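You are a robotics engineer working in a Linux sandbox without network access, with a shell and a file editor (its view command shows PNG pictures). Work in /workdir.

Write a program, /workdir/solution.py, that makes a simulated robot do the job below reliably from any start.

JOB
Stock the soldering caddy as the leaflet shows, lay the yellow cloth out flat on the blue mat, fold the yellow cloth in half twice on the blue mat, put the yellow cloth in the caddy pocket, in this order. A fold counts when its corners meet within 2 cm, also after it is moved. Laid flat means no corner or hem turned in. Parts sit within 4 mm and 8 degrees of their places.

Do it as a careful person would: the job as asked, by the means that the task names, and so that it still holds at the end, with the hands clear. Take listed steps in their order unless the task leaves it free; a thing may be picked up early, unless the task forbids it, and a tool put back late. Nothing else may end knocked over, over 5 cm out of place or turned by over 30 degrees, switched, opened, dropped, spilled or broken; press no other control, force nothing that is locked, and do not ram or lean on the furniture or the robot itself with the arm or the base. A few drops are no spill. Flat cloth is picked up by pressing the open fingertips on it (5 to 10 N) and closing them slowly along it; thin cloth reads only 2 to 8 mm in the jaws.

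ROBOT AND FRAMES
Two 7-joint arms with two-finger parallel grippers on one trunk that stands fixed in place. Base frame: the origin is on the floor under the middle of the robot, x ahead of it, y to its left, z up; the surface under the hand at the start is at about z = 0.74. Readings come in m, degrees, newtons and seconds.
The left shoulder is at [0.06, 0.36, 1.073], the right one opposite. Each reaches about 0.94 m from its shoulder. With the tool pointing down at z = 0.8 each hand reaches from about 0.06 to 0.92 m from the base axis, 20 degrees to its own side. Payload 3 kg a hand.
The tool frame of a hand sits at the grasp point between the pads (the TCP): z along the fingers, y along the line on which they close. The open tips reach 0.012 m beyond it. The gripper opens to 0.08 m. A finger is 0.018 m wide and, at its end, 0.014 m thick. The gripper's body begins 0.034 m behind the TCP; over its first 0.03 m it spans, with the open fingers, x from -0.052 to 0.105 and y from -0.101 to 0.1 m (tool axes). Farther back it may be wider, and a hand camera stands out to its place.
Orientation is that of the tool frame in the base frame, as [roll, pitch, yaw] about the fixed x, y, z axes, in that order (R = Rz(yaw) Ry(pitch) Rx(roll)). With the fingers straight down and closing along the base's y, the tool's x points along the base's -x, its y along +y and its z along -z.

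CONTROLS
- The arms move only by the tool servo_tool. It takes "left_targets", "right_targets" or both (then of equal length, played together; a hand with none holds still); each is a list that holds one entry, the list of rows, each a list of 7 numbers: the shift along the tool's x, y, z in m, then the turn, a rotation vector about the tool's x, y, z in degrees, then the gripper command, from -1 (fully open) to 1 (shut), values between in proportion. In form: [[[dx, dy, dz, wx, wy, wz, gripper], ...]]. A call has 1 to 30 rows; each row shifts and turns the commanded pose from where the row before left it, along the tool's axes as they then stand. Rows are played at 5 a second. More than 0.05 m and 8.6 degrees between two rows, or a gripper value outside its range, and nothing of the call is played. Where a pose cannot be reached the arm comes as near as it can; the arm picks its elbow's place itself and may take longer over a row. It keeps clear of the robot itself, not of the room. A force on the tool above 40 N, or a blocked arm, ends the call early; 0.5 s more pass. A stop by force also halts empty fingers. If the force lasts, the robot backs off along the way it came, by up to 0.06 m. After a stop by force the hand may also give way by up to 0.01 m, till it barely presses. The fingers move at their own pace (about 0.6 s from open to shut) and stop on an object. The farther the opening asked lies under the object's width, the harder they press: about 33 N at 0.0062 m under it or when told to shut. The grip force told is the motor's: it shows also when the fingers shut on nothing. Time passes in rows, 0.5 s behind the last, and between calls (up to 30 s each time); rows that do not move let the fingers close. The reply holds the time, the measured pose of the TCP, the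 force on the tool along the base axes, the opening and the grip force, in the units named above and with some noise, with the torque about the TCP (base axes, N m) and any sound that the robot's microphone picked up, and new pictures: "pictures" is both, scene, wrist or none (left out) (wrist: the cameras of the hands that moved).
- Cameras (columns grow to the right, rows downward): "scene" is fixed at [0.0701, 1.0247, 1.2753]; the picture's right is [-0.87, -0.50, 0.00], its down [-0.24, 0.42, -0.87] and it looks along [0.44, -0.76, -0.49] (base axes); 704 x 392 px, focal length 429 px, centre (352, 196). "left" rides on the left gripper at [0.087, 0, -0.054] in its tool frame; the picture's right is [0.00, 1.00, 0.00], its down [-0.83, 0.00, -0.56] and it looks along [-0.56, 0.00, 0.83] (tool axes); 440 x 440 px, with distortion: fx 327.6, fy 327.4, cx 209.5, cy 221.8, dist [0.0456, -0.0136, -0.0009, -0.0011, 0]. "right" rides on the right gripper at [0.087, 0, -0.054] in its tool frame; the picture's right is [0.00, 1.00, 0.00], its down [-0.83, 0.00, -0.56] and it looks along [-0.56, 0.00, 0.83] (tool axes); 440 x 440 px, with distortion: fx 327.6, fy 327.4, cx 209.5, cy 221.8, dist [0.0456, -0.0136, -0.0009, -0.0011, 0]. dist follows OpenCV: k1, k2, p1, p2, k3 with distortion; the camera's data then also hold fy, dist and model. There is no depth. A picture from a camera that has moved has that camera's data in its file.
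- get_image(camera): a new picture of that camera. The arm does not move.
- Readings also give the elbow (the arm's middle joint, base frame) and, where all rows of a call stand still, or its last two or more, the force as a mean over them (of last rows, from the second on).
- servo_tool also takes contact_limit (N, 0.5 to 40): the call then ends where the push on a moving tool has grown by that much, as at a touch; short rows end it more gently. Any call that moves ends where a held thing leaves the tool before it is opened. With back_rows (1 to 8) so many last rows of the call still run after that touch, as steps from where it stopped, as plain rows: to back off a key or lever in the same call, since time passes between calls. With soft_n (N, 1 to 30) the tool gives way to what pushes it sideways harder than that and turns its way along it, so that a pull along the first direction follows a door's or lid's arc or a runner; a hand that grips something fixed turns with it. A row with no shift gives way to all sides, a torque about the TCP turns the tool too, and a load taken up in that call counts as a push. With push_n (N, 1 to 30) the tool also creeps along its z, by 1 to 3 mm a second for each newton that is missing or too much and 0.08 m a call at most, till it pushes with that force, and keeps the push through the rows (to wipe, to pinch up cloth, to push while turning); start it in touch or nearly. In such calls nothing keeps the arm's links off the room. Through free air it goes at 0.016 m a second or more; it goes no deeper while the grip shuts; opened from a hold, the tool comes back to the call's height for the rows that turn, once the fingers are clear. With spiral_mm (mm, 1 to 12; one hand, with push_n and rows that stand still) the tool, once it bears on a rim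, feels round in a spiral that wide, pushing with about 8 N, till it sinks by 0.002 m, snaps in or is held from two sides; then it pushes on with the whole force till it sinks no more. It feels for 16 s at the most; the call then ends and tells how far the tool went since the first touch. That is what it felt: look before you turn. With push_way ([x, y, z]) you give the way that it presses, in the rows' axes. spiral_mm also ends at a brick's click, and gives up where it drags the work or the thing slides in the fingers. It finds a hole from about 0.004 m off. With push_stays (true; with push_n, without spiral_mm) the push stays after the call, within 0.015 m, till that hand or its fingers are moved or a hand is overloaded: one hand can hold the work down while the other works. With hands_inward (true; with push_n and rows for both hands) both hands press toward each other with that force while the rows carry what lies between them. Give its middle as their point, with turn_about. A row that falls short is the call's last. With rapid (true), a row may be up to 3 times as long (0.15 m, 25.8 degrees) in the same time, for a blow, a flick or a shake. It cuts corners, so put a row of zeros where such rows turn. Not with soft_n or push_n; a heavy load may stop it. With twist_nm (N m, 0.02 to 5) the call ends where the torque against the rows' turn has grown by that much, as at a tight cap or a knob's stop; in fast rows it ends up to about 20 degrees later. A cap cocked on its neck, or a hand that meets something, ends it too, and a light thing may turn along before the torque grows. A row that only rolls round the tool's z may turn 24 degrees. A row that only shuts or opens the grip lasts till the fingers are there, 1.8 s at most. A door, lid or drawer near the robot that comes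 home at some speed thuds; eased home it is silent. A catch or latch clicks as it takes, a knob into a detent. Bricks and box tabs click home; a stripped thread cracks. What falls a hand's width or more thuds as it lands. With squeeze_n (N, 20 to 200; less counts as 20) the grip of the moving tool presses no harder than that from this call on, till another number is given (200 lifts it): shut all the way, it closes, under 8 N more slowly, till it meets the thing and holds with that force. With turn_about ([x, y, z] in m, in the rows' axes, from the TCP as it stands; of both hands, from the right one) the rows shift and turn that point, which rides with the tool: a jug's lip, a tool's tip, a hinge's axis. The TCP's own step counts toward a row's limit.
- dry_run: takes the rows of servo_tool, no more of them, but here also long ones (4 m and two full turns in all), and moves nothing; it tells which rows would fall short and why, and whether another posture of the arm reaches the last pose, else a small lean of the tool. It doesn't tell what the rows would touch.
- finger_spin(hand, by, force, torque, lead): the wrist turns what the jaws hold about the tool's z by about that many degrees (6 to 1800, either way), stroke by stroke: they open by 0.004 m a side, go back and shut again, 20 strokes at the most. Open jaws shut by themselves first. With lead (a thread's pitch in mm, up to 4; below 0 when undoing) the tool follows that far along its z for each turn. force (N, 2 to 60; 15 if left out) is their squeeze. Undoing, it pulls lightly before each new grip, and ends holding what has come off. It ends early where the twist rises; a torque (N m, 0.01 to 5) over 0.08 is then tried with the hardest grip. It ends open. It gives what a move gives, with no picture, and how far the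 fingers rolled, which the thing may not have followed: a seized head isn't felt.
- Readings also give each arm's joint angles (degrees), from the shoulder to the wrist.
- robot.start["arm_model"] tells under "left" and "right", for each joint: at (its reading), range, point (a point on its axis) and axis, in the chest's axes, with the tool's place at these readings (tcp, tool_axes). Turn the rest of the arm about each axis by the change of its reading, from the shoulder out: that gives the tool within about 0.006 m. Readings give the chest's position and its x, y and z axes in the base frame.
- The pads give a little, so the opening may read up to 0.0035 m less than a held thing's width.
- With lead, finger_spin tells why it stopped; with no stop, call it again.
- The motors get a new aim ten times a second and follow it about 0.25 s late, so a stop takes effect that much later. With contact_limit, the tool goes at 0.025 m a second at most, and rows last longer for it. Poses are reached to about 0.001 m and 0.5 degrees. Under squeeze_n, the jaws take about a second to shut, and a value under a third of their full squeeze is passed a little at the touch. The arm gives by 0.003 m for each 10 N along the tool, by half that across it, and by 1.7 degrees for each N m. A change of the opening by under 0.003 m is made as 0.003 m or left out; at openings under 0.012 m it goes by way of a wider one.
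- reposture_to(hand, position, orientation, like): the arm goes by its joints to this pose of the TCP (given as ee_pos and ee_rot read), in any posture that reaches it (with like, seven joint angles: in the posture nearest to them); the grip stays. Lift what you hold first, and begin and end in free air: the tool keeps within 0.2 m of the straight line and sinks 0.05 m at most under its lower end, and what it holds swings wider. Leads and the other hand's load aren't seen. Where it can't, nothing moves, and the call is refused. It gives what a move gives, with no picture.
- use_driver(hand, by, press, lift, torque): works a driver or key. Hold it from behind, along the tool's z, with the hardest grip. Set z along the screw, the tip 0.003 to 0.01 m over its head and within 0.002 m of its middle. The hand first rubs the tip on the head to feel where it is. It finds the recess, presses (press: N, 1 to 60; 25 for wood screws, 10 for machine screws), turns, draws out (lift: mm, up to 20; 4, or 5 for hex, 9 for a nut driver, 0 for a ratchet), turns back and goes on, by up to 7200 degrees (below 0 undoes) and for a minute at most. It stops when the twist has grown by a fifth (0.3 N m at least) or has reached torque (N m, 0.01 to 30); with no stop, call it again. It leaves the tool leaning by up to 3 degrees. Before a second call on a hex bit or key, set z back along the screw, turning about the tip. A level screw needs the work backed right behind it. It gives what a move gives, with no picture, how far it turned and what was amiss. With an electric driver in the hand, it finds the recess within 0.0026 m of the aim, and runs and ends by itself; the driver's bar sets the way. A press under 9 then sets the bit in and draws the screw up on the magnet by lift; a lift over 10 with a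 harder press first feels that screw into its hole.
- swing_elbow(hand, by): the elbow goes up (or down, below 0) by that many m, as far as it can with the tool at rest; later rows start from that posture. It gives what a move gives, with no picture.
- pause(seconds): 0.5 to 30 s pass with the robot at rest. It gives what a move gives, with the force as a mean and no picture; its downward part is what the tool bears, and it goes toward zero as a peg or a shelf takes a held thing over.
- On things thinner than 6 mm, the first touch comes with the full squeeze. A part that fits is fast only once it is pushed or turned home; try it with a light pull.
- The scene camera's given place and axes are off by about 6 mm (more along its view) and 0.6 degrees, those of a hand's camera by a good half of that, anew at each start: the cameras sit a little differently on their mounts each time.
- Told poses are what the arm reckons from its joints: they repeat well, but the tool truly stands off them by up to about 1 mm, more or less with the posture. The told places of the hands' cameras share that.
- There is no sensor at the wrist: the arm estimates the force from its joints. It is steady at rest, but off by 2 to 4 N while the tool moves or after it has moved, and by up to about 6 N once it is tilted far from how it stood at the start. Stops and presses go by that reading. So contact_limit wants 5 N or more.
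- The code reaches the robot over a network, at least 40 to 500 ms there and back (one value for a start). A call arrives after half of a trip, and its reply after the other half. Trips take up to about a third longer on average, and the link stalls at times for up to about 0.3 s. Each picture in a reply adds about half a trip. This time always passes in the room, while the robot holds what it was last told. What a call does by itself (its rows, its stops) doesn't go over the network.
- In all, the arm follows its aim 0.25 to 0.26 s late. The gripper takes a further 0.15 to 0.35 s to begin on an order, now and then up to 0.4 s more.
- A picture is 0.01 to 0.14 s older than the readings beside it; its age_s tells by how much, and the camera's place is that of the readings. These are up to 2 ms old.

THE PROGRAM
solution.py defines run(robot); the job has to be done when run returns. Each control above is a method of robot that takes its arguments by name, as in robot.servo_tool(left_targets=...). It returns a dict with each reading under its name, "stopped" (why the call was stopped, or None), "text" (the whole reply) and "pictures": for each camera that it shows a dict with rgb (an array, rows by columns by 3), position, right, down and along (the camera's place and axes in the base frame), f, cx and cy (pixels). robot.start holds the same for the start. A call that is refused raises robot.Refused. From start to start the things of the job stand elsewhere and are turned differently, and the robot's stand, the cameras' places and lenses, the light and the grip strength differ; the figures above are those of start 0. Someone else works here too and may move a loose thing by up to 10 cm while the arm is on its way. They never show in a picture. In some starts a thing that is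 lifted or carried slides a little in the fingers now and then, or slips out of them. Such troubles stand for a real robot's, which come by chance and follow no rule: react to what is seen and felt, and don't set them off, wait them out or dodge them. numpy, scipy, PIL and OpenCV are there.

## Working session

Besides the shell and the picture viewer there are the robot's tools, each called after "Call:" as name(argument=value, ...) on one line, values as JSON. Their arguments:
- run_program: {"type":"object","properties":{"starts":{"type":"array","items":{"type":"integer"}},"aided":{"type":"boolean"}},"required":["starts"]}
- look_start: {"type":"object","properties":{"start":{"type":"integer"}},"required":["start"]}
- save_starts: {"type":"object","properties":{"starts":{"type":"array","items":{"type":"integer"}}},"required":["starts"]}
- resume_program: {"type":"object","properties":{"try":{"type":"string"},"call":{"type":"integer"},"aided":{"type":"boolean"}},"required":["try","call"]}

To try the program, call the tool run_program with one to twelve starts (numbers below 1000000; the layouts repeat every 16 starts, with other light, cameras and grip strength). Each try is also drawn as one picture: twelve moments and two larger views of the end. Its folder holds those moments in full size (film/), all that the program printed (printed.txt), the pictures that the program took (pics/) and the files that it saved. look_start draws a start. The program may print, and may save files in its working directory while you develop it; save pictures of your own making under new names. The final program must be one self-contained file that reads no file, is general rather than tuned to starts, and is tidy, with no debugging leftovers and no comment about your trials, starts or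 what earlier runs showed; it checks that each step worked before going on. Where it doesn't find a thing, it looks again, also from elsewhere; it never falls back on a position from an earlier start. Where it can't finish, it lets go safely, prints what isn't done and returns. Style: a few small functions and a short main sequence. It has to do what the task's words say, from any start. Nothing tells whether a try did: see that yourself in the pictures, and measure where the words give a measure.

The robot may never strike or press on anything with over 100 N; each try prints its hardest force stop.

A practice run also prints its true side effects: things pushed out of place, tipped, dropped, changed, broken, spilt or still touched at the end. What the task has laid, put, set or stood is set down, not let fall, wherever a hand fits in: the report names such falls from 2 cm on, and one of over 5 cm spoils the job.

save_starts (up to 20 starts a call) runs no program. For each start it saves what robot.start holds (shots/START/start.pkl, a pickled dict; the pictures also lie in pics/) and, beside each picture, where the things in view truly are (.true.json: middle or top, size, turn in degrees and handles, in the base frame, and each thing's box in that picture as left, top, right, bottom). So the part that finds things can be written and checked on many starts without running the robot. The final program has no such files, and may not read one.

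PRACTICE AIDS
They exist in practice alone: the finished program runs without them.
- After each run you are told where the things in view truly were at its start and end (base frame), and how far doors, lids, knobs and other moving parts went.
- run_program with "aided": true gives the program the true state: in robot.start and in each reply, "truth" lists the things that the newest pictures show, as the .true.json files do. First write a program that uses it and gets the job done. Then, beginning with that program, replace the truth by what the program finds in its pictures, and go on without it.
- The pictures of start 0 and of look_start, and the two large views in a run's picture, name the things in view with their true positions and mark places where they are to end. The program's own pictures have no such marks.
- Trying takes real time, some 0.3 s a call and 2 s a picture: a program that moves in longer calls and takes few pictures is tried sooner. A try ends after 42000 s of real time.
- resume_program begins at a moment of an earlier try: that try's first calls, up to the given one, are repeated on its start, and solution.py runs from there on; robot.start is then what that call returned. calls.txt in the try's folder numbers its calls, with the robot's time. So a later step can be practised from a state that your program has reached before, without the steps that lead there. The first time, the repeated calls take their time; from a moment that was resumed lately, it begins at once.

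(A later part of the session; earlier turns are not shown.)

Call:
run_program(starts=[0,19,36,54,74,95,97,114,136,155,173,183], aided=true)

```text
start 0: the program ran to its end; ended at 162 s after 78 calls; force stops 0; side effects: none; picture: runs/021_start0/film.png
truly, at the start (base frame, m): cleaner bottle middle [0.698, 0.386, 0.796], turned -94.0 degrees; flux bottle middle [0.765, 0.28, 0.78], turned 42.0 degrees; solder paste jar middle [0.619, 0.386, 0.772], turned -90.0 degrees; solder tube middle [0.535, 0.329, 0.789], turned -87.0 degrees; tip tinner pot middle [0.555, 0.386, 0.767], turned -90.0 degrees; solder mask bottle middle [0.407, 0.283, 0.752], turned 90.0 degrees; swab box middle [0.486, 0.417, 0.788], turned 84.0 degrees; braid box middle [0.491, 0.32, 0.776], turned -90.0 degrees; yellow cloth middle [0.544, -0.3, 0.756], its own corners [[0.636, -0.247, 0.742], [0.602, -0.327, 0.741], [0.504, -0.332, 0.741], [0.467, -0.223, 0.741]], 32% lying open; blue mat top [0.795, 0.095, 0.74], turned 90.0 degrees; caddy pocket top [0.585, 0.041, 0.754], turned -90.0 degrees; soldering caddy middle [0.585, 0.104, 0.761], turned -90.0 degrees; caddy board middle [0.585, 0.17, 0.75], turned -90.0 degrees; caddy leaflet middle [0.909, -0.014, 0.873], turned -92.0 degrees
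truly, at the end (base frame, m): cleaner bottle middle [0.698, 0.386, 0.796], turned -94.0 degrees; flux bottle middle [0.765, 0.28, 0.78], turned 42.0 degrees; solder paste jar middle [0.619, 0.386, 0.772], turned -90.0 degrees; solder tube middle [0.535, 0.329, 0.789], turned -87.0 degrees; tip tinner pot middle [0.555, 0.386, 0.767], turned -90.0 degrees; solder mask bottle middle [0.407, 0.283, 0.752], turned 90.0 degrees; swab box middle [0.486, 0.417, 0.788], turned 84.0 degrees; braid box middle [0.491, 0.32, 0.776], turned -90.0 degrees; yellow cloth middle [0.581, -0.214, 0.751], its own corners [[0.458, -0.213, 0.761], [0.551, -0.28, 0.741], [0.69, -0.254, 0.741], [0.635, -0.203, 0.741]], 33% lying open; blue mat top [0.795, 0.095, 0.74], turned 90.0 degrees; caddy pocket top [0.585, 0.041, 0.754], turned -90.0 degrees; caddy leaflet middle [0.909, -0.014, 0.873], turned -92.0 degrees; servo box middle [0.685, -0.61, 0.757], turned -87.0 degrees; soldering caddy middle [0.585, 0.104, 0.761], turned -90.0 degrees; caddy board middle [0.585, 0.17, 0.75], turned -90.0 degrees; logger box middle [0.525, -0.61, 0.76], turned -87.0 degrees

start 19: the program ran to its end; ended at 261 s after 100 calls; force stops 0; side effects: none; picture: runs/021_start19/film.png
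truly, at the start (base frame, m): cleaner bottle middle [0.581, 0.386, 0.796], turned -90.0 degrees; flux bottle middle [0.676, 0.287, 0.754], turned 89.0 degrees; solder paste jar middle [0.514, 0.46, 0.757], turned 4.0 degrees; solder tube middle [0.579, 0.439, 0.779], turned 136.0 degrees; tip tinner pot middle [0.454, 0.431, 0.764], turned -66.0 degrees; solder mask bottle middle [0.436, 0.347, 0.786], turned -58.0 degrees; swab box middle [0.502, 0.327, 0.788], turned 70.0 degrees; braid box middle [0.372, 0.38, 0.776], turned -116.0 degrees; yellow cloth middle [0.447, -0.254, 0.762], its own corners [[0.544, -0.235, 0.741], [0.485, -0.3, 0.741], [0.408, -0.291, 0.741], [0.458, -0.149, 0.76]], 22% lying open; blue mat top [0.695, 0.095, 0.74], turned 90.0 degrees; caddy pocket top [0.485, 0.041, 0.754], turned -90.0 degrees; caddy leaflet middle [0.793, -0.002, 0.873], turned -83.0 degrees; soldering caddy middle [0.485, 0.104, 0.761], turned -90.0 degrees; caddy board middle [0.485, 0.17, 0.75], turned -90.0 degrees
truly, at the end (base frame, m): cleaner bottle middle [0.581, 0.386, 0.796], turned -90.0 degrees; flux bottle middle [0.676, 0.287, 0.754], turned 89.0 degrees; solder paste jar middle [0.514, 0.46, 0.757], turned 4.0 degrees; solder tube middle [0.579, 0.439, 0.779], turned 136.0 degrees; tip tinner pot middle [0.454, 0.431, 0.764], turned -66.0 degrees; solder mask bottle middle [0.436, 0.347, 0.786], turned -58.0 degrees; swab box middle [0.502, 0.327, 0.788], turned 70.0 degrees; braid box middle [0.372, 0.38, 0.776], turned -116.0 degrees; yellow cloth middle [0.517, -0.238, 0.757], its own corners [[0.566, -0.256, 0.741], [0.541, -0.285, 0.741], [0.383, -0.224, 0.755], [0.566, -0.219, 0.773]], 33% lying open; blue mat top [0.695, 0.095, 0.74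], turned 90.0 degrees; caddy pocket top [0.485, 0.041, 0.754], turned -90.0 degrees; soldering caddy middle [0.485, 0.104, 0.761], turned -90.0 degrees; caddy board middle [0.485, 0.17, 0.75], turned -90.0 degrees; logger box middle [0.425, -0.61, 0.76], turned -87.0 degrees; caddy leaflet middle [0.793, -0.002, 0.873], turned -83.0 degrees
truly, parts that move: brown carton left wall turns from 90 (shut) to 0 (open) degrees: 2 at the start, 2 to 2 on the way, 2 at the end; brown carton left bottom flap turns from 90 (shut) to 0 (open) degrees: 0 at the start, 0 to 0 on the way, 0 at the end; brown carton left top flap turns from 90 (shut) to 0 (open) degrees: 0 at the start, 0 to 0 on the way, 0 at the end; brown carton front bottom flap turns from 90 (shut) to 0 (open) degrees: 0 at the start, 0 to 0 on the way, 0 at the end

start 36: the program ran to its end; ended at 185 s after 78 calls; force stops 0; side effects: none; picture: runs/021_start36/film.png
truly, at the start (base frame, m): cleaner bottle middle [0.534, 0.547, 0.76], turned -11.0 degrees; flux bottle middle [0.585, 0.339, 0.78], turned -31.0 degrees; solder paste jar middle [0.469, 0.436, 0.772], turned -90.0 degrees; solder tube middle [0.491, 0.521, 0.75], turned 180.0 degrees; tip tinner pot middle [0.376, 0.491, 0.762], turned 155.0 degrees; solder mask bottle middle [0.308, 0.431, 0.786], turned -23.0 degrees; swab box middle [0.26, 0.534, 0.761], turned -48.0 degrees; braid box middle [0.28, 0.377, 0.772], turned 175.0 degrees; yellow cloth middle [0.441, -0.191, 0.756], its own corners [[0.527, -0.11, 0.743], [0.511, -0.207, 0.741], [0.411, -0.234, 0.741], [0.356, -0.118, 0.751]], 32% lying open; blue mat top [0.645, 0.145, 0.74], turned 90.0 degrees; caddy pocket top [0.435, 0.091, 0.754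], turned -90.0 degrees; soldering caddy middle [0.435, 0.154, 0.761], turned -90.0 degrees; caddy board middle [0.435, 0.22, 0.75], turned -90.0 degrees; caddy leaflet middle [0.772, 0.101, 0.873], turned -106.0 degrees
truly, at the end (base frame, m): cleaner bottle middle [0.534, 0.547, 0.76], turned -11.0 degrees; flux bottle middle [0.585, 0.339, 0.78], turned -31.0 degrees; solder paste jar middle [0.469, 0.436, 0.772], turned -90.0 degrees; solder tube middle [0.491, 0.521, 0.75], turned 180.0 degrees; tip tinner pot middle [0.376, 0.491, 0.762], turned 155.0 degrees; solder mask bottle middle [0.308, 0.431, 0.786], turned -23.0 degrees; swab box middle [0.26, 0.534, 0.761], turned -48.0 degrees; braid box middle [0.28, 0.377, 0.772], turned 175.0 degrees; yellow cloth middle [0.376, -0.319, 0.754], its own corners [[0.313, -0.215, 0.748], [0.451, -0.314, 0.753], [0.29, -0.455, 0.762], [0.518, -0.317, 0.752]], 40% lying open; caddy pocket top [0.435, 0.091, 0.754], turned -90.0 degrees; servo box middle [0.535, -0.56, 0.757], turned -87.0 degrees; soldering caddy middle [0.435, 0.154, 0.761], turned -90.0 degrees; caddy board middle [0.435, 0.22, 0.75], turned -90.0 degrees

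start 54: the program ran to its end; ended at 214 s after 92 calls; force stops 0; side effects: none; picture: runs/021_start54/film.png
truly, at the start (base frame, m): cleaner bottle middle [0.718, 0.423, 0.76], turned -42.0 degrees; flux bottle middle [0.688, 0.24, 0.78], turned 131.0 degrees; solder paste jar middle [0.372, 0.405, 0.757], turned -141.0 degrees; solder tube middle [0.61, 0.346, 0.789], turned 146.0 degrees; tip tinner pot middle [0.572, 0.274, 0.767], turned 154.0 degrees; solder mask bottle middle [0.484, 0.261, 0.786], turned -13.0 degrees; swab box middle [0.529, 0.35, 0.788], turned -70.0 degrees; braid box middle [0.476, 0.35, 0.776], turned -70.0 degrees; yellow cloth middle [0.498, -0.24, 0.76], its own corners [[0.6, -0.233, 0.742], [0.534, -0.287, 0.741], [0.444, -0.23, 0.741], [0.542, -0.165, 0.749]], 24% lying open; blue mat top [0.745, 0.045, 0.74], turned 90.0 degrees; caddy pocket top [0.535, -0.009, 0.754], turned -90.0 degrees; soldering caddy middle [0.535, 0.054, 0.761], turned -90.0 degrees; caddy board middle [0.535, 0.12, 0.75], turned -90.0 degrees; caddy leaflet middle [0.87, 0.009, 0.873], turned -92.0 degrees
truly, at the end (base frame, m): cleaner bottle middle [0.718, 0.423, 0.76], turned -42.0 degrees; flux bottle middle [0.688, 0.24, 0.78], turned 131.0 degrees; solder paste jar middle [0.372, 0.405, 0.757], turned -141.0 degrees; solder tube middle [0.61, 0.346, 0.789], turned 146.0 degrees; tip tinner pot middle [0.572, 0.274, 0.767], turned 154.0 degrees; solder mask bottle middle [0.484, 0.261, 0.786], turned -13.0 degrees; swab box middle [0.529, 0.35, 0.788], turned -70.0 degrees; braid box middle [0.476, 0.35, 0.776], turned -70.0 degrees; yellow cloth middle [0.586, -0.289, 0.756], its own corners [[0.673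, -0.279, 0.804], [0.608, -0.269, 0.75], [0.653, -0.299, 0.776], [0.43, -0.255, 0.764]], 37% lying open; blue mat top [0.745, 0.045, 0.74], turned 90.0 degrees; caddy pocket top [0.535, -0.009, 0.754], turned -90.0 degrees; servo box middle [0.635, -0.66, 0.757], turned -87.0 degrees; logger box middle [0.475, -0.66, 0.76], turned -87.0 degrees; soldering caddy middle [0.535, 0.054, 0.761], turned -90.0 degrees; caddy board middle [0.535, 0.12, 0.75], turned -90.0 degrees
truly, parts that move: brown carton left wall turns from 90 (shut) to 0 (open) degrees: 2 at the start, 2 to 2 on the way, 2 at the end; brown carton left bottom flap turns from 90 (shut) to 0 (open) degrees: 0 at the start, 0 to 0 on the way, 0 at the end; brown carton left top flap turns from 90 (shut) to 0 (open) degrees: 0 at the start, 0 to 0 on the way, 0 at the end

start 74: the program ran to its end; ended at 169 s after 78 calls; force stops 0; side effects: none; picture: runs/021_start74/film.png
truly, at the start (base frame, m): cleaner bottle middle [0.579, 0.349, 0.796], turned -91.0 degrees; flux bottle middle [0.681, 0.302, 0.754], turned -89.0 degrees; solder paste jar middle [0.512, 0.286, 0.772], turned -163.0 degrees; solder tube middle [0.526, 0.421, 0.75], turned 0.0 degrees; tip tinner pot middle [0.332, 0.237, 0.763], turned 77.0 degrees; solder mask bottle middle [0.303, 0.314, 0.752], turned -90.0 degrees; swab box middle [0.42, 0.268, 0.788], turned -129.0 degrees; braid box middle [0.471, 0.389, 0.766], turned -160.0 degrees; yellow cloth middle [0.463, -0.244, 0.758], its own corners [[0.574, -0.269, 0.743], [0.504, -0.306, 0.741], [0.412, -0.228, 0.741], [0.5, -0.181, 0.761]], 28% lying open; blue mat top [0.695, 0.045, 0.74], turned 90.0 degrees; soldering caddy middle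 [0.485, 0.054, 0.761], turned -90.0 degrees; caddy leaflet middle [0.807, 0.129, 0.873], turned -93.0 degrees; caddy board middle [0.485, 0.12, 0.75], turned -90.0 degrees
truly, at the end (base frame, m): cleaner bottle middle [0.579, 0.349, 0.796], turned -91.0 degrees; flux bottle middle [0.681, 0.302, 0.754], turned -89.0 degrees; solder paste jar middle [0.512, 0.286, 0.772], turned -163.0 degrees; solder tube middle [0.526, 0.421, 0.75], turned 0.0 degrees; solder mask bottle middle [0.303, 0.314, 0.752], turned -90.0 degrees; swab box middle [0.42, 0.268, 0.788], turned -129.0 degrees; braid box middle [0.471, 0.389, 0.766], turned -160.0 degrees; yellow cloth middle [0.482, -0.285, 0.754], its own corners [[0.342, -0.276, 0.744], [0.495, -0.355, 0.746], [0.598, -0.356, 0.741], [0.519, -0.276, 0.741]], 33% lying open; blue mat top [0.695, 0.045, 0.74], turned 90.0 degrees; servo box middle [0.585, -0.66, 0.757], turned -87.0 degrees; soldering caddy middle [0.485, 0.054, 0.761], turned -90.0 degrees; caddy board middle [0.485, 0.12, 0.75], turned -90.0 degrees

start 95: the program ran to its end; ended at 414 s after 138 calls; force stops 1, the hardest at 59 N; side effects: none; picture: runs/021_start95/film.png
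truly, at the start (base frame, m): cleaner bottle middle [0.528, 0.49, 0.76], turned -178.0 degrees; flux bottle middle [0.613, 0.294, 0.78], turned -179.0 degrees; solder paste jar middle [0.462, 0.368, 0.772], turned -2.0 degrees; solder tube middle [0.469, 0.32, 0.789], turned -90.0 degrees; tip tinner pot middle [0.405, 0.386, 0.767], turned -90.0 degrees; solder mask bottle middle [0.252, 0.348, 0.752], turned 90.0 degrees; swab box middle [0.3, 0.476, 0.752], turned 47.0 degrees; braid box middle [0.341, 0.32, 0.776], turned -90.0 degrees; yellow cloth middle [0.385, -0.214, 0.756], its own corners [[0.501, -0.205, 0.743], [0.434, -0.26, 0.741], [0.289, -0.224, 0.741], [0.328, -0.104, 0.741]], 31% lying open; blue mat top [0.645, 0.095, 0.74], turned 90.0 degrees; caddy pocket top [0.435, 0.041, 0.754], turned -90.0 degrees; soldering caddy middle [0.435, 0.104, 0.761], turned -90.0 degrees; caddy board middle [0.435, 0.17, 0.75], turned -90.0 degrees; caddy leaflet middle [0.758, 0.18, 0.873], turned -86.0 degrees
truly, at the end (base frame, m): cleaner bottle middle [0.528, 0.49, 0.76], turned -178.0 degrees; flux bottle middle [0.613, 0.294, 0.78], turned -179.0 degrees; solder paste jar middle [0.462, 0.368, 0.772], turned -2.0 degrees; solder tube middle [0.469, 0.32, 0.789], turned -90.0 degrees; tip tinner pot middle [0.405, 0.386, 0.767], turned -90.0 degrees; solder mask bottle middle [0.252, 0.348, 0.752], turned 90.0 degrees; swab box middle [0.3, 0.476, 0.752], turned 47.0 degrees; braid box middle [0.341, 0.32, 0.776], turned -90.0 degrees; yellow cloth middle [0.45, -0.017, 0.768], its own corners [[0.334, -0.021, 0.755], [0.467, 0.059, 0.755], [0.523, -0.12, 0.753], [0.543, -0.129, 0.755]], 27% lying open; blue mat top [0.645, 0.095, 0.74], turned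 90.0 degrees; caddy pocket top [0.435, 0.041, 0.754], turned -90.0 degrees; soldering caddy middle [0.435, 0.104, 0.761], turned -90.0 degrees; caddy board middle [0.435, 0.17, 0.75], turned -90.0 degrees; caddy leaflet middle [0.758, 0.18, 0.873], turned -86.0 degrees
truly, parts that move: brown carton left wall turns from 90 (shut) to 0 (open) degrees: 2 at the start, 2 to 2 on the way, 2 at the end; brown carton left bottom flap turns from 90 (shut) to 0 (open) degrees: 0 at the start, 0 to 0 on the way, 0 at the end; brown carton left top flap turns from 90 (shut) to 0 (open) degrees: 0 at the start, 0 to 0 on the way, 0 at the end

start 97: the program ran to its end; ended at 159 s after 77 calls; force stops 0; side effects: none; picture: runs/021_start97/film.png
truly, at the start (base frame, m): cleaner bottle middle [0.62, 0.485, 0.796], turned 93.0 degrees; flux bottle middle [0.615, 0.404, 0.79], turned -68.0 degrees; solder paste jar middle [0.519, 0.408, 0.772], turned -146.0 degrees; solder tube middle [0.556, 0.461, 0.789], turned -54.0 degrees; tip tinner pot middle [0.533, 0.529, 0.765], turned -121.0 degrees; solder mask bottle middle [0.408, 0.534, 0.776], turned 127.0 degrees; swab box middle [0.638, 0.538, 0.778], turned 165.0 degrees; braid box middle [0.36, 0.431, 0.749], turned -52.0 degrees; yellow cloth middle [0.592, -0.141, 0.757], its own corners [[0.702, -0.122, 0.744], [0.647, -0.193, 0.741], [0.547, -0.156, 0.741], [0.551, -0.037, 0.741]], 28% lying open; blue mat top [0.745, 0.195, 0.74], turned 90.0 degrees; caddy pocket top [0.535, 0.141, 0.754], turned -90.0 degrees; soldering caddy middle [0.535, 0.204, 0.761], turned -90.0 degrees; caddy board middle [0.535, 0.27, 0.75], turned -90.0 degrees
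truly, at the end (base frame, m): cleaner bottle middle [0.62, 0.485, 0.796], turned 93.0 degrees; flux bottle middle [0.615, 0.404, 0.79], turned -68.0 degrees; solder paste jar middle [0.519, 0.408, 0.772], turned -146.0 degrees; solder tube middle [0.556, 0.461, 0.789], turned -54.0 degrees; tip tinner pot middle [0.533, 0.529, 0.765], turned -121.0 degrees; solder mask bottle middle [0.408, 0.534, 0.776], turned 127.0 degrees; swab box middle [0.638, 0.538, 0.778], turned 165.0 degrees; braid box middle [0.36, 0.431, 0.749], turned -52.0 degrees; yellow cloth middle [0.589, -0.114, 0.754], its own corners [[0.431, -0.093, 0.763], [0.673, -0.121, 0.761], [0.616, -0.188, 0.741], [0.651, -0.155, 0.772]], 31% lying open; blue mat top [0.745, 0.195, 0.74], turned 90.0 degrees; caddy pocket top [0.535, 0.141, 0.754], turned -90.0 degrees; soldering caddy middle [0.535, 0.204, 0.761], turned -90.0 degrees; caddy board middle [0.535, 0.27, 0.75], turned -90.0 degrees; caddy leaflet middle [0.872, 0.161, 0.873], turned -104.0 degrees; logger box middle [0.475, -0.51, 0.76], turned -87.0 degrees
truly, parts that move: brown carton left bottom flap turns from 90 (shut) to 0 (open) degrees: 0 at the start, 0 to 0 on the way, 0 at the end

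start 114: the program ran to its end; ended at 282 s after 107 calls; force stops 0; side effects: none; picture: runs/021_start114/film.png
truly, at the start (base frame, m): cleaner bottle middle [0.662, 0.561, 0.796], turned 57.0 degrees; flux bottle middle [0.697, 0.436, 0.78], turned -138.0 degrees; solder paste jar middle [0.571, 0.524, 0.772], turned -102.0 degrees; solder tube middle [0.462, 0.589, 0.779], turned 14.0 degrees; tip tinner pot middle [0.505, 0.536, 0.767], turned -90.0 degrees; solder mask bottle middle [0.591, 0.586, 0.776], turned 178.0 degrees; swab box middle [0.417, 0.637, 0.752], turned 169.0 degrees; braid box middle [0.359, 0.456, 0.749], turned 122.0 degrees; yellow cloth middle [0.565, -0.078, 0.758], its own corners [[0.669, -0.064, 0.745], [0.614, -0.122, 0.741], [0.529, -0.1, 0.741], [0.509, 0.001, 0.741]], 29% lying open; blue mat top [0.745, 0.245, 0.74], turned 90.0 degrees; caddy pocket top [0.535, 0.191, 0.754], turned -90.0 degrees; soldering caddy middle [0.535, 0.254, 0.761], turned -90.0 degrees; caddy board middle [0.535, 0.32, 0.75], turned -90.0 degrees
truly, at the end (base frame, m): flux bottle middle [0.697, 0.436, 0.78], turned -138.0 degrees; solder tube middle [0.462, 0.589, 0.779], turned 14.0 degrees; swab box middle [0.417, 0.637, 0.752], turned 169.0 degrees; yellow cloth middle [0.527, 0.208, 0.761], its own corners [[0.613, 0.105, 0.756], [0.576, 0.218, 0.755], [0.593, 0.173, 0.755], [0.561, 0.131, 0.755]], 32% lying open; blue mat top [0.745, 0.245, 0.74], turned 90.0 degrees; caddy pocket top [0.535, 0.191, 0.754], turned -90.0 degrees; soldering caddy middle [0.535, 0.254, 0.761], turned -90.0 degrees; caddy board middle [0.535, 0.32, 0.75], turned -90.0 degrees; caddy leaflet middle [0.862, 0.332, 0.873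], turned -91.0 degrees
truly, parts that move: brown carton left wall turns from 90 (shut) to 0 (open) degrees: 2 at the start, 2 to 2 on the way, 2 at the end; brown carton left top flap turns from 90 (shut) to 0 (open) degrees: 0 at the start, 0 to 0 on the way, 0 at the end; brown carton front top flap turns from 90 (shut) to 0 (open) degrees: 0 at the start, 0 to 0 on the way, 0 at the end; brown carton left bottom flap turns from 90 (shut) to 0 (open) degrees: 0 at the start, 0 to 0 on the way, 0 at the end

start 136: the program ran to its end; ended at 205 s after 80 calls; force stops 0; side effects: none; picture: runs/021_start136/film.png
truly, at the start (base frame, m): cleaner bottle middle [0.539, 0.45, 0.796], turned 8.0 degrees; flux bottle middle [0.589, 0.323, 0.78], turned 11.0 degrees; solder paste jar middle [0.375, 0.45, 0.772], turned 70.0 degrees; solder tube middle [0.449, 0.485, 0.779], turned -25.0 degrees; tip tinner pot middle [0.49, 0.373, 0.767], turned -20.0 degrees; solder mask bottle middle [0.256, 0.371, 0.752], turned -89.0 degrees; swab box middle [0.391, 0.367, 0.788], turned 5.0 degrees; braid box middle [0.262, 0.426, 0.749], turned 95.0 degrees; yellow cloth middle [0.496, -0.202, 0.757], its own corners [[0.587, -0.156, 0.749], [0.549, -0.227, 0.741], [0.441, -0.249, 0.741], [0.394, -0.144, 0.741]], 25% lying open; blue mat top [0.645, 0.145, 0.74], turned 90.0 degrees; caddy pocket top [0.435, 0.091, 0.754], turned -90.0 degrees; soldering caddy middle [0.435, 0.154, 0.761], turned -90.0 degrees; caddy board middle [0.435, 0.22, 0.75], turned -90.0 degrees; caddy leaflet middle [0.751, 0.06, 0.873], turned -98.0 degrees
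truly, at the end (base frame, m): cleaner bottle middle [0.539, 0.45, 0.796], turned 8.0 degrees; flux bottle middle [0.589, 0.323, 0.78], turned 11.0 degrees; solder paste jar middle [0.375, 0.45, 0.772], turned 70.0 degrees; solder tube middle [0.449, 0.485, 0.779], turned -25.0 degrees; tip tinner pot middle [0.49, 0.373, 0.767], turned -20.0 degrees; solder mask bottle middle [0.256, 0.371, 0.752], turned -89.0 degrees; swab box middle [0.391, 0.367, 0.788], turned 5.0 degrees; braid box middle [0.262, 0.426, 0.749], turned 95.0 degrees; yellow cloth middle [0.439, -0.146, 0.757], its own corners [[0.379, -0.243, 0.741], [0.413, -0.177, 0.759], [0.531, -0.224, 0.742], [0.582, -0.13, 0.743]], 34% lying open; blue mat top [0.645, 0.145, 0.74], turned 90.0 degrees; caddy pocket top [0.435, 0.091, 0.754], turned -90.0 degrees; soldering caddy middle [0.435, 0.154, 0.761], turned -90.0 degrees; caddy leaflet middle [0.751, 0.06, 0.873], turned -98.0 degrees; caddy board middle [0.435, 0.22, 0.75], turned -90.0 degrees; logger box middle [0.375, -0.56, 0.76], turned -87.0 degrees
truly, parts that move: brown carton left wall turns from 90 (shut) to 0 (open) degrees: 2 at the start, 2 to 2 on the way, 2 at the end; brown carton left bottom flap turns from 90 (shut) to 0 (open) degrees: 0 at the start, 0 to 0 on the way, 0 at the end; brown carton left top flap turns from 90 (shut) to 0 (open) degrees: 0 at the start, 0 to 0 on the way, 0 at the end

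start 155: the program ran to its end; ended at 235 s after 90 calls; force stops 2, the hardest at 58 N; side effects: wiper is still touched; picture: runs/021_start155/film.png
truly, at the start (base frame, m): cleaner bottle middle [0.631, 0.436, 0.796], turned -90.0 degrees; flux bottle middle [0.69, 0.359, 0.78], turned -88.0 degrees; solder paste jar middle [0.58, 0.371, 0.772], turned -48.0 degrees; solder tube middle [0.55, 0.483, 0.779], turned 134.0 degrees; tip tinner pot middle [0.501, 0.413, 0.767], turned -70.0 degrees; solder mask bottle middle [0.352, 0.442, 0.752], turned -89.0 degrees; swab box middle [0.447, 0.486, 0.778], turned -11.0 degrees; braid box middle [0.38, 0.337, 0.772], turned 28.0 degrees; yellow cloth middle [0.539, -0.233, 0.762], its own corners [[0.631, -0.21, 0.741], [0.572, -0.283, 0.741], [0.487, -0.229, 0.743], [0.583, -0.169, 0.744]], 20% lying open; blue mat top [0.745, 0.145, 0.74], turned 90.0 degrees; caddy pocket top [0.535, 0.091, 0.754], turned -90.0 degrees; soldering caddy middle [0.535, 0.154, 0.761], turned -90.0 degrees; caddy board middle [0.535, 0.22, 0.75], turned -90.0 degrees; caddy leaflet middle [0.837, 0.224, 0.873], turned -91.0 degrees
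truly, at the end (base frame, m): cleaner bottle middle [0.631, 0.436, 0.796], turned -90.0 degrees; flux bottle middle [0.69, 0.359, 0.78], turned -88.0 degrees; solder paste jar middle [0.58, 0.371, 0.772], turned -48.0 degrees; solder tube middle [0.55, 0.483, 0.779], turned 134.0 degrees; tip tinner pot middle [0.501, 0.413, 0.767], turned -70.0 degrees; solder mask bottle middle [0.352, 0.442, 0.752], turned -89.0 degrees; swab box middle [0.447, 0.486, 0.778], turned -11.0 degrees; braid box middle [0.38, 0.337, 0.772], turned 28.0 degrees; yellow cloth middle [0.441, -0.213, 0.765], its own corners [[0.485, -0.134, 0.741], [0.313, -0.155, 0.732], [0.455, -0.184, 0.752], [0.43, -0.353, 0.753]], 25% lying open; caddy pocket top [0.535, 0.091, 0.754], turned -90.0 degrees; logger box middle [0.475, -0.56, 0.76], turned -87.0 degrees; servo box middle [0.635, -0.56, 0.757], turned -87.0 degrees; soldering caddy middle [0.535, 0.154, 0.761], turned -90.0 degrees; caddy board middle [0.535, 0.22, 0.75], turned -90.0 degrees; brown carton left top flap middle [0.595, -0.72, 0.748], turned to 0.0 degrees (shut 90.0, open 0.0)
truly, parts that move: brown carton left top flap turns from 90 (shut) to 0 (open) degrees: 0 at the start, 0 to 0 on the way, 0 at the end; brown carton left bottom flap turns from 90 (shut) to 0 (open) degrees: 0 at the start, 0 to 0 on the way, 0 at the end; brown carton left wall turns from 90 (shut) to 0 (open) degrees: 2 at the start, 2 to 2 on the way, 2 at the end

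start 173: the program ran to its end; ended at 179 s after 86 calls; force stops 0; side effects: none; picture: runs/021_start173/film.png
truly, at the start (base frame, m): cleaner bottle middle [0.745, 0.403, 0.76], turned 88.0 degrees; flux bottle middle [0.685, 0.239, 0.78], turned 94.0 degrees; solder paste jar middle [0.537, 0.326, 0.772], turned -156.0 degrees; solder tube middle [0.42, 0.435, 0.779], turned 99.0 degrees; tip tinner pot middle [0.505, 0.386, 0.767], turned -90.0 degrees; solder mask bottle middle [0.614, 0.414, 0.786], turned 162.0 degrees; swab box middle [0.432, 0.38, 0.788], turned -47.0 degrees; braid box middle [0.441, 0.32, 0.776], turned -90.0 degrees; yellow cloth middle [0.567, -0.191, 0.759], its own corners [[0.673, -0.179, 0.741], [0.602, -0.247, 0.741], [0.518, -0.182, 0.741], [0.623, -0.124, 0.755]], 27% lying open; blue mat top [0.745, 0.095, 0.74], turned 90.0 degrees; caddy pocket top [0.535, 0.041, 0.754], turned -90.0 degrees; soldering caddy middle [0.535, 0.104, 0.761], turned -90.0 degrees; caddy board middle [0.535, 0.17, 0.75], turned -90.0 degrees; caddy leaflet middle [0.871, 0.167, 0.873], turned -91.0 degrees
truly, at the end (base frame, m): cleaner bottle middle [0.745, 0.403, 0.76], turned 88.0 degrees; flux bottle middle [0.685, 0.239, 0.78], turned 94.0 degrees; solder paste jar middle [0.537, 0.326, 0.772], turned -156.0 degrees; solder tube middle [0.42, 0.435, 0.779], turned 99.0 degrees; tip tinner pot middle [0.505, 0.386, 0.767], turned -90.0 degrees; solder mask bottle middle [0.614, 0.414, 0.786], turned 162.0 degrees; swab box middle [0.432, 0.38, 0.788], turned -47.0 degrees; braid box middle [0.441, 0.32, 0.776], turned -90.0 degrees; yellow cloth middle [0.539, -0.224, 0.754], its own corners [[0.607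, -0.189, 0.741], [0.441, -0.204, 0.757], [0.588, -0.312, 0.764], [0.666, -0.237, 0.743]], 32% lying open; blue mat top [0.745, 0.095, 0.74], turned 90.0 degrees; caddy pocket top [0.535, 0.041, 0.754], turned -90.0 degrees; soldering caddy middle [0.535, 0.104, 0.761], turned -90.0 degrees; caddy board middle [0.535, 0.17, 0.75], turned -90.0 degrees
truly, parts that move: brown carton left bottom flap turns from 90 (shut) to 0 (open) degrees: 0 at the start, 0 to 0 on the way, 0 at the end

start 183: the program ran to its end; ended at 209 s after 91 calls; force stops 0; side effects: none; picture: runs/021_start183/film.png
truly, at the start (base frame, m): cleaner bottle middle [0.609, 0.383, 0.796], turned 0.0 degrees; flux bottle middle [0.635, 0.264, 0.78], turned -74.0 degrees; solder paste jar middle [0.462, 0.419, 0.772], turned -36.0 degrees; solder tube middle [0.504, 0.303, 0.789], turned 1.0 degrees; tip tinner pot middle [0.452, 0.328, 0.767], turned -155.0 degrees; solder mask bottle middle [0.296, 0.262, 0.752], turned 92.0 degrees; swab box middle [0.401, 0.405, 0.788], turned 99.0 degrees; braid box middle [0.37, 0.355, 0.776], turned -12.0 degrees; yellow cloth middle [0.539, -0.231, 0.759], its own corners [[0.642, -0.227, 0.755], [0.581, -0.289, 0.741], [0.487, -0.235, 0.741], [0.551, -0.141, 0.741]], 25% lying open; blue mat top [0.695, 0.095, 0.74], turned 90.0 degrees; caddy pocket top [0.485, 0.041, 0.754], turned -90.0 degrees; soldering caddy middle [0.485, 0.104, 0.761], turned -90.0 degrees; caddy leaflet middle [0.812, 0.01, 0.873], turned -83.0 degrees; caddy board middle [0.485, 0.17, 0.75], turned -90.0 degrees
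truly, at the end (base frame, m): flux bottle middle [0.635, 0.264, 0.78], turned -74.0 degrees; solder mask bottle middle [0.296, 0.262, 0.752], turned 92.0 degrees; yellow cloth middle [0.43, -0.324, 0.752], its own corners [[0.448, -0.248, 0.741], [0.462, -0.183, 0.742], [0.501, -0.415, 0.741], [0.479, -0.447, 0.743]], 38% lying open; blue mat top [0.695, 0.095, 0.74], turned 90.0 degrees; logger box middle [0.425, -0.61, 0.76], turned -87.0 degrees; soldering caddy middle [0.485, 0.104, 0.761], turned -90.0 degrees
truly, parts that move: brown carton left wall turns from 90 (shut) to 0 (open) degrees: 2 at the start, 2 to 2 on the way, 2 at the end
```

```bash
cd /workdir && ls src exp && wc -l src/*.py exp/*.py
```

```text
exp:
dbg.py
e1.py
e10.py
e11.py
e12.py
e13.py
e14.py
e15.py
e2.py
e3.py
e4.py
e5.py
e6.py
e7.py
e8.py
e9.py

src:
a_core.py
b_view.py
c_bench.py
core0.py
e_cloth.py
e_shape.py
f_cloth.py
view0.py
  202 src/a_core.py
   52 src/b_view.py
   31 src/c_bench.py
   96 src/core0.py
  285 src/e_cloth.py
   66 src/e_shape.py
  256 src/f_cloth.py
   34 src/view0.py
   17 exp/dbg.py
   20 exp/e1.py
   17 exp/e10.py
   33 exp/e11.py
   25 exp/e12.py
   17 exp/e13.py
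   35 exp/e14.py
   20 exp/e15.py
   32 exp/e2.py
   23 exp/e3.py
   72 exp/e4.py
   22 exp/e5.py
   83 exp/e6.py
    9 exp/e7.py
   28 exp/e8.py
   41 exp/e9.py
 1516 total
```

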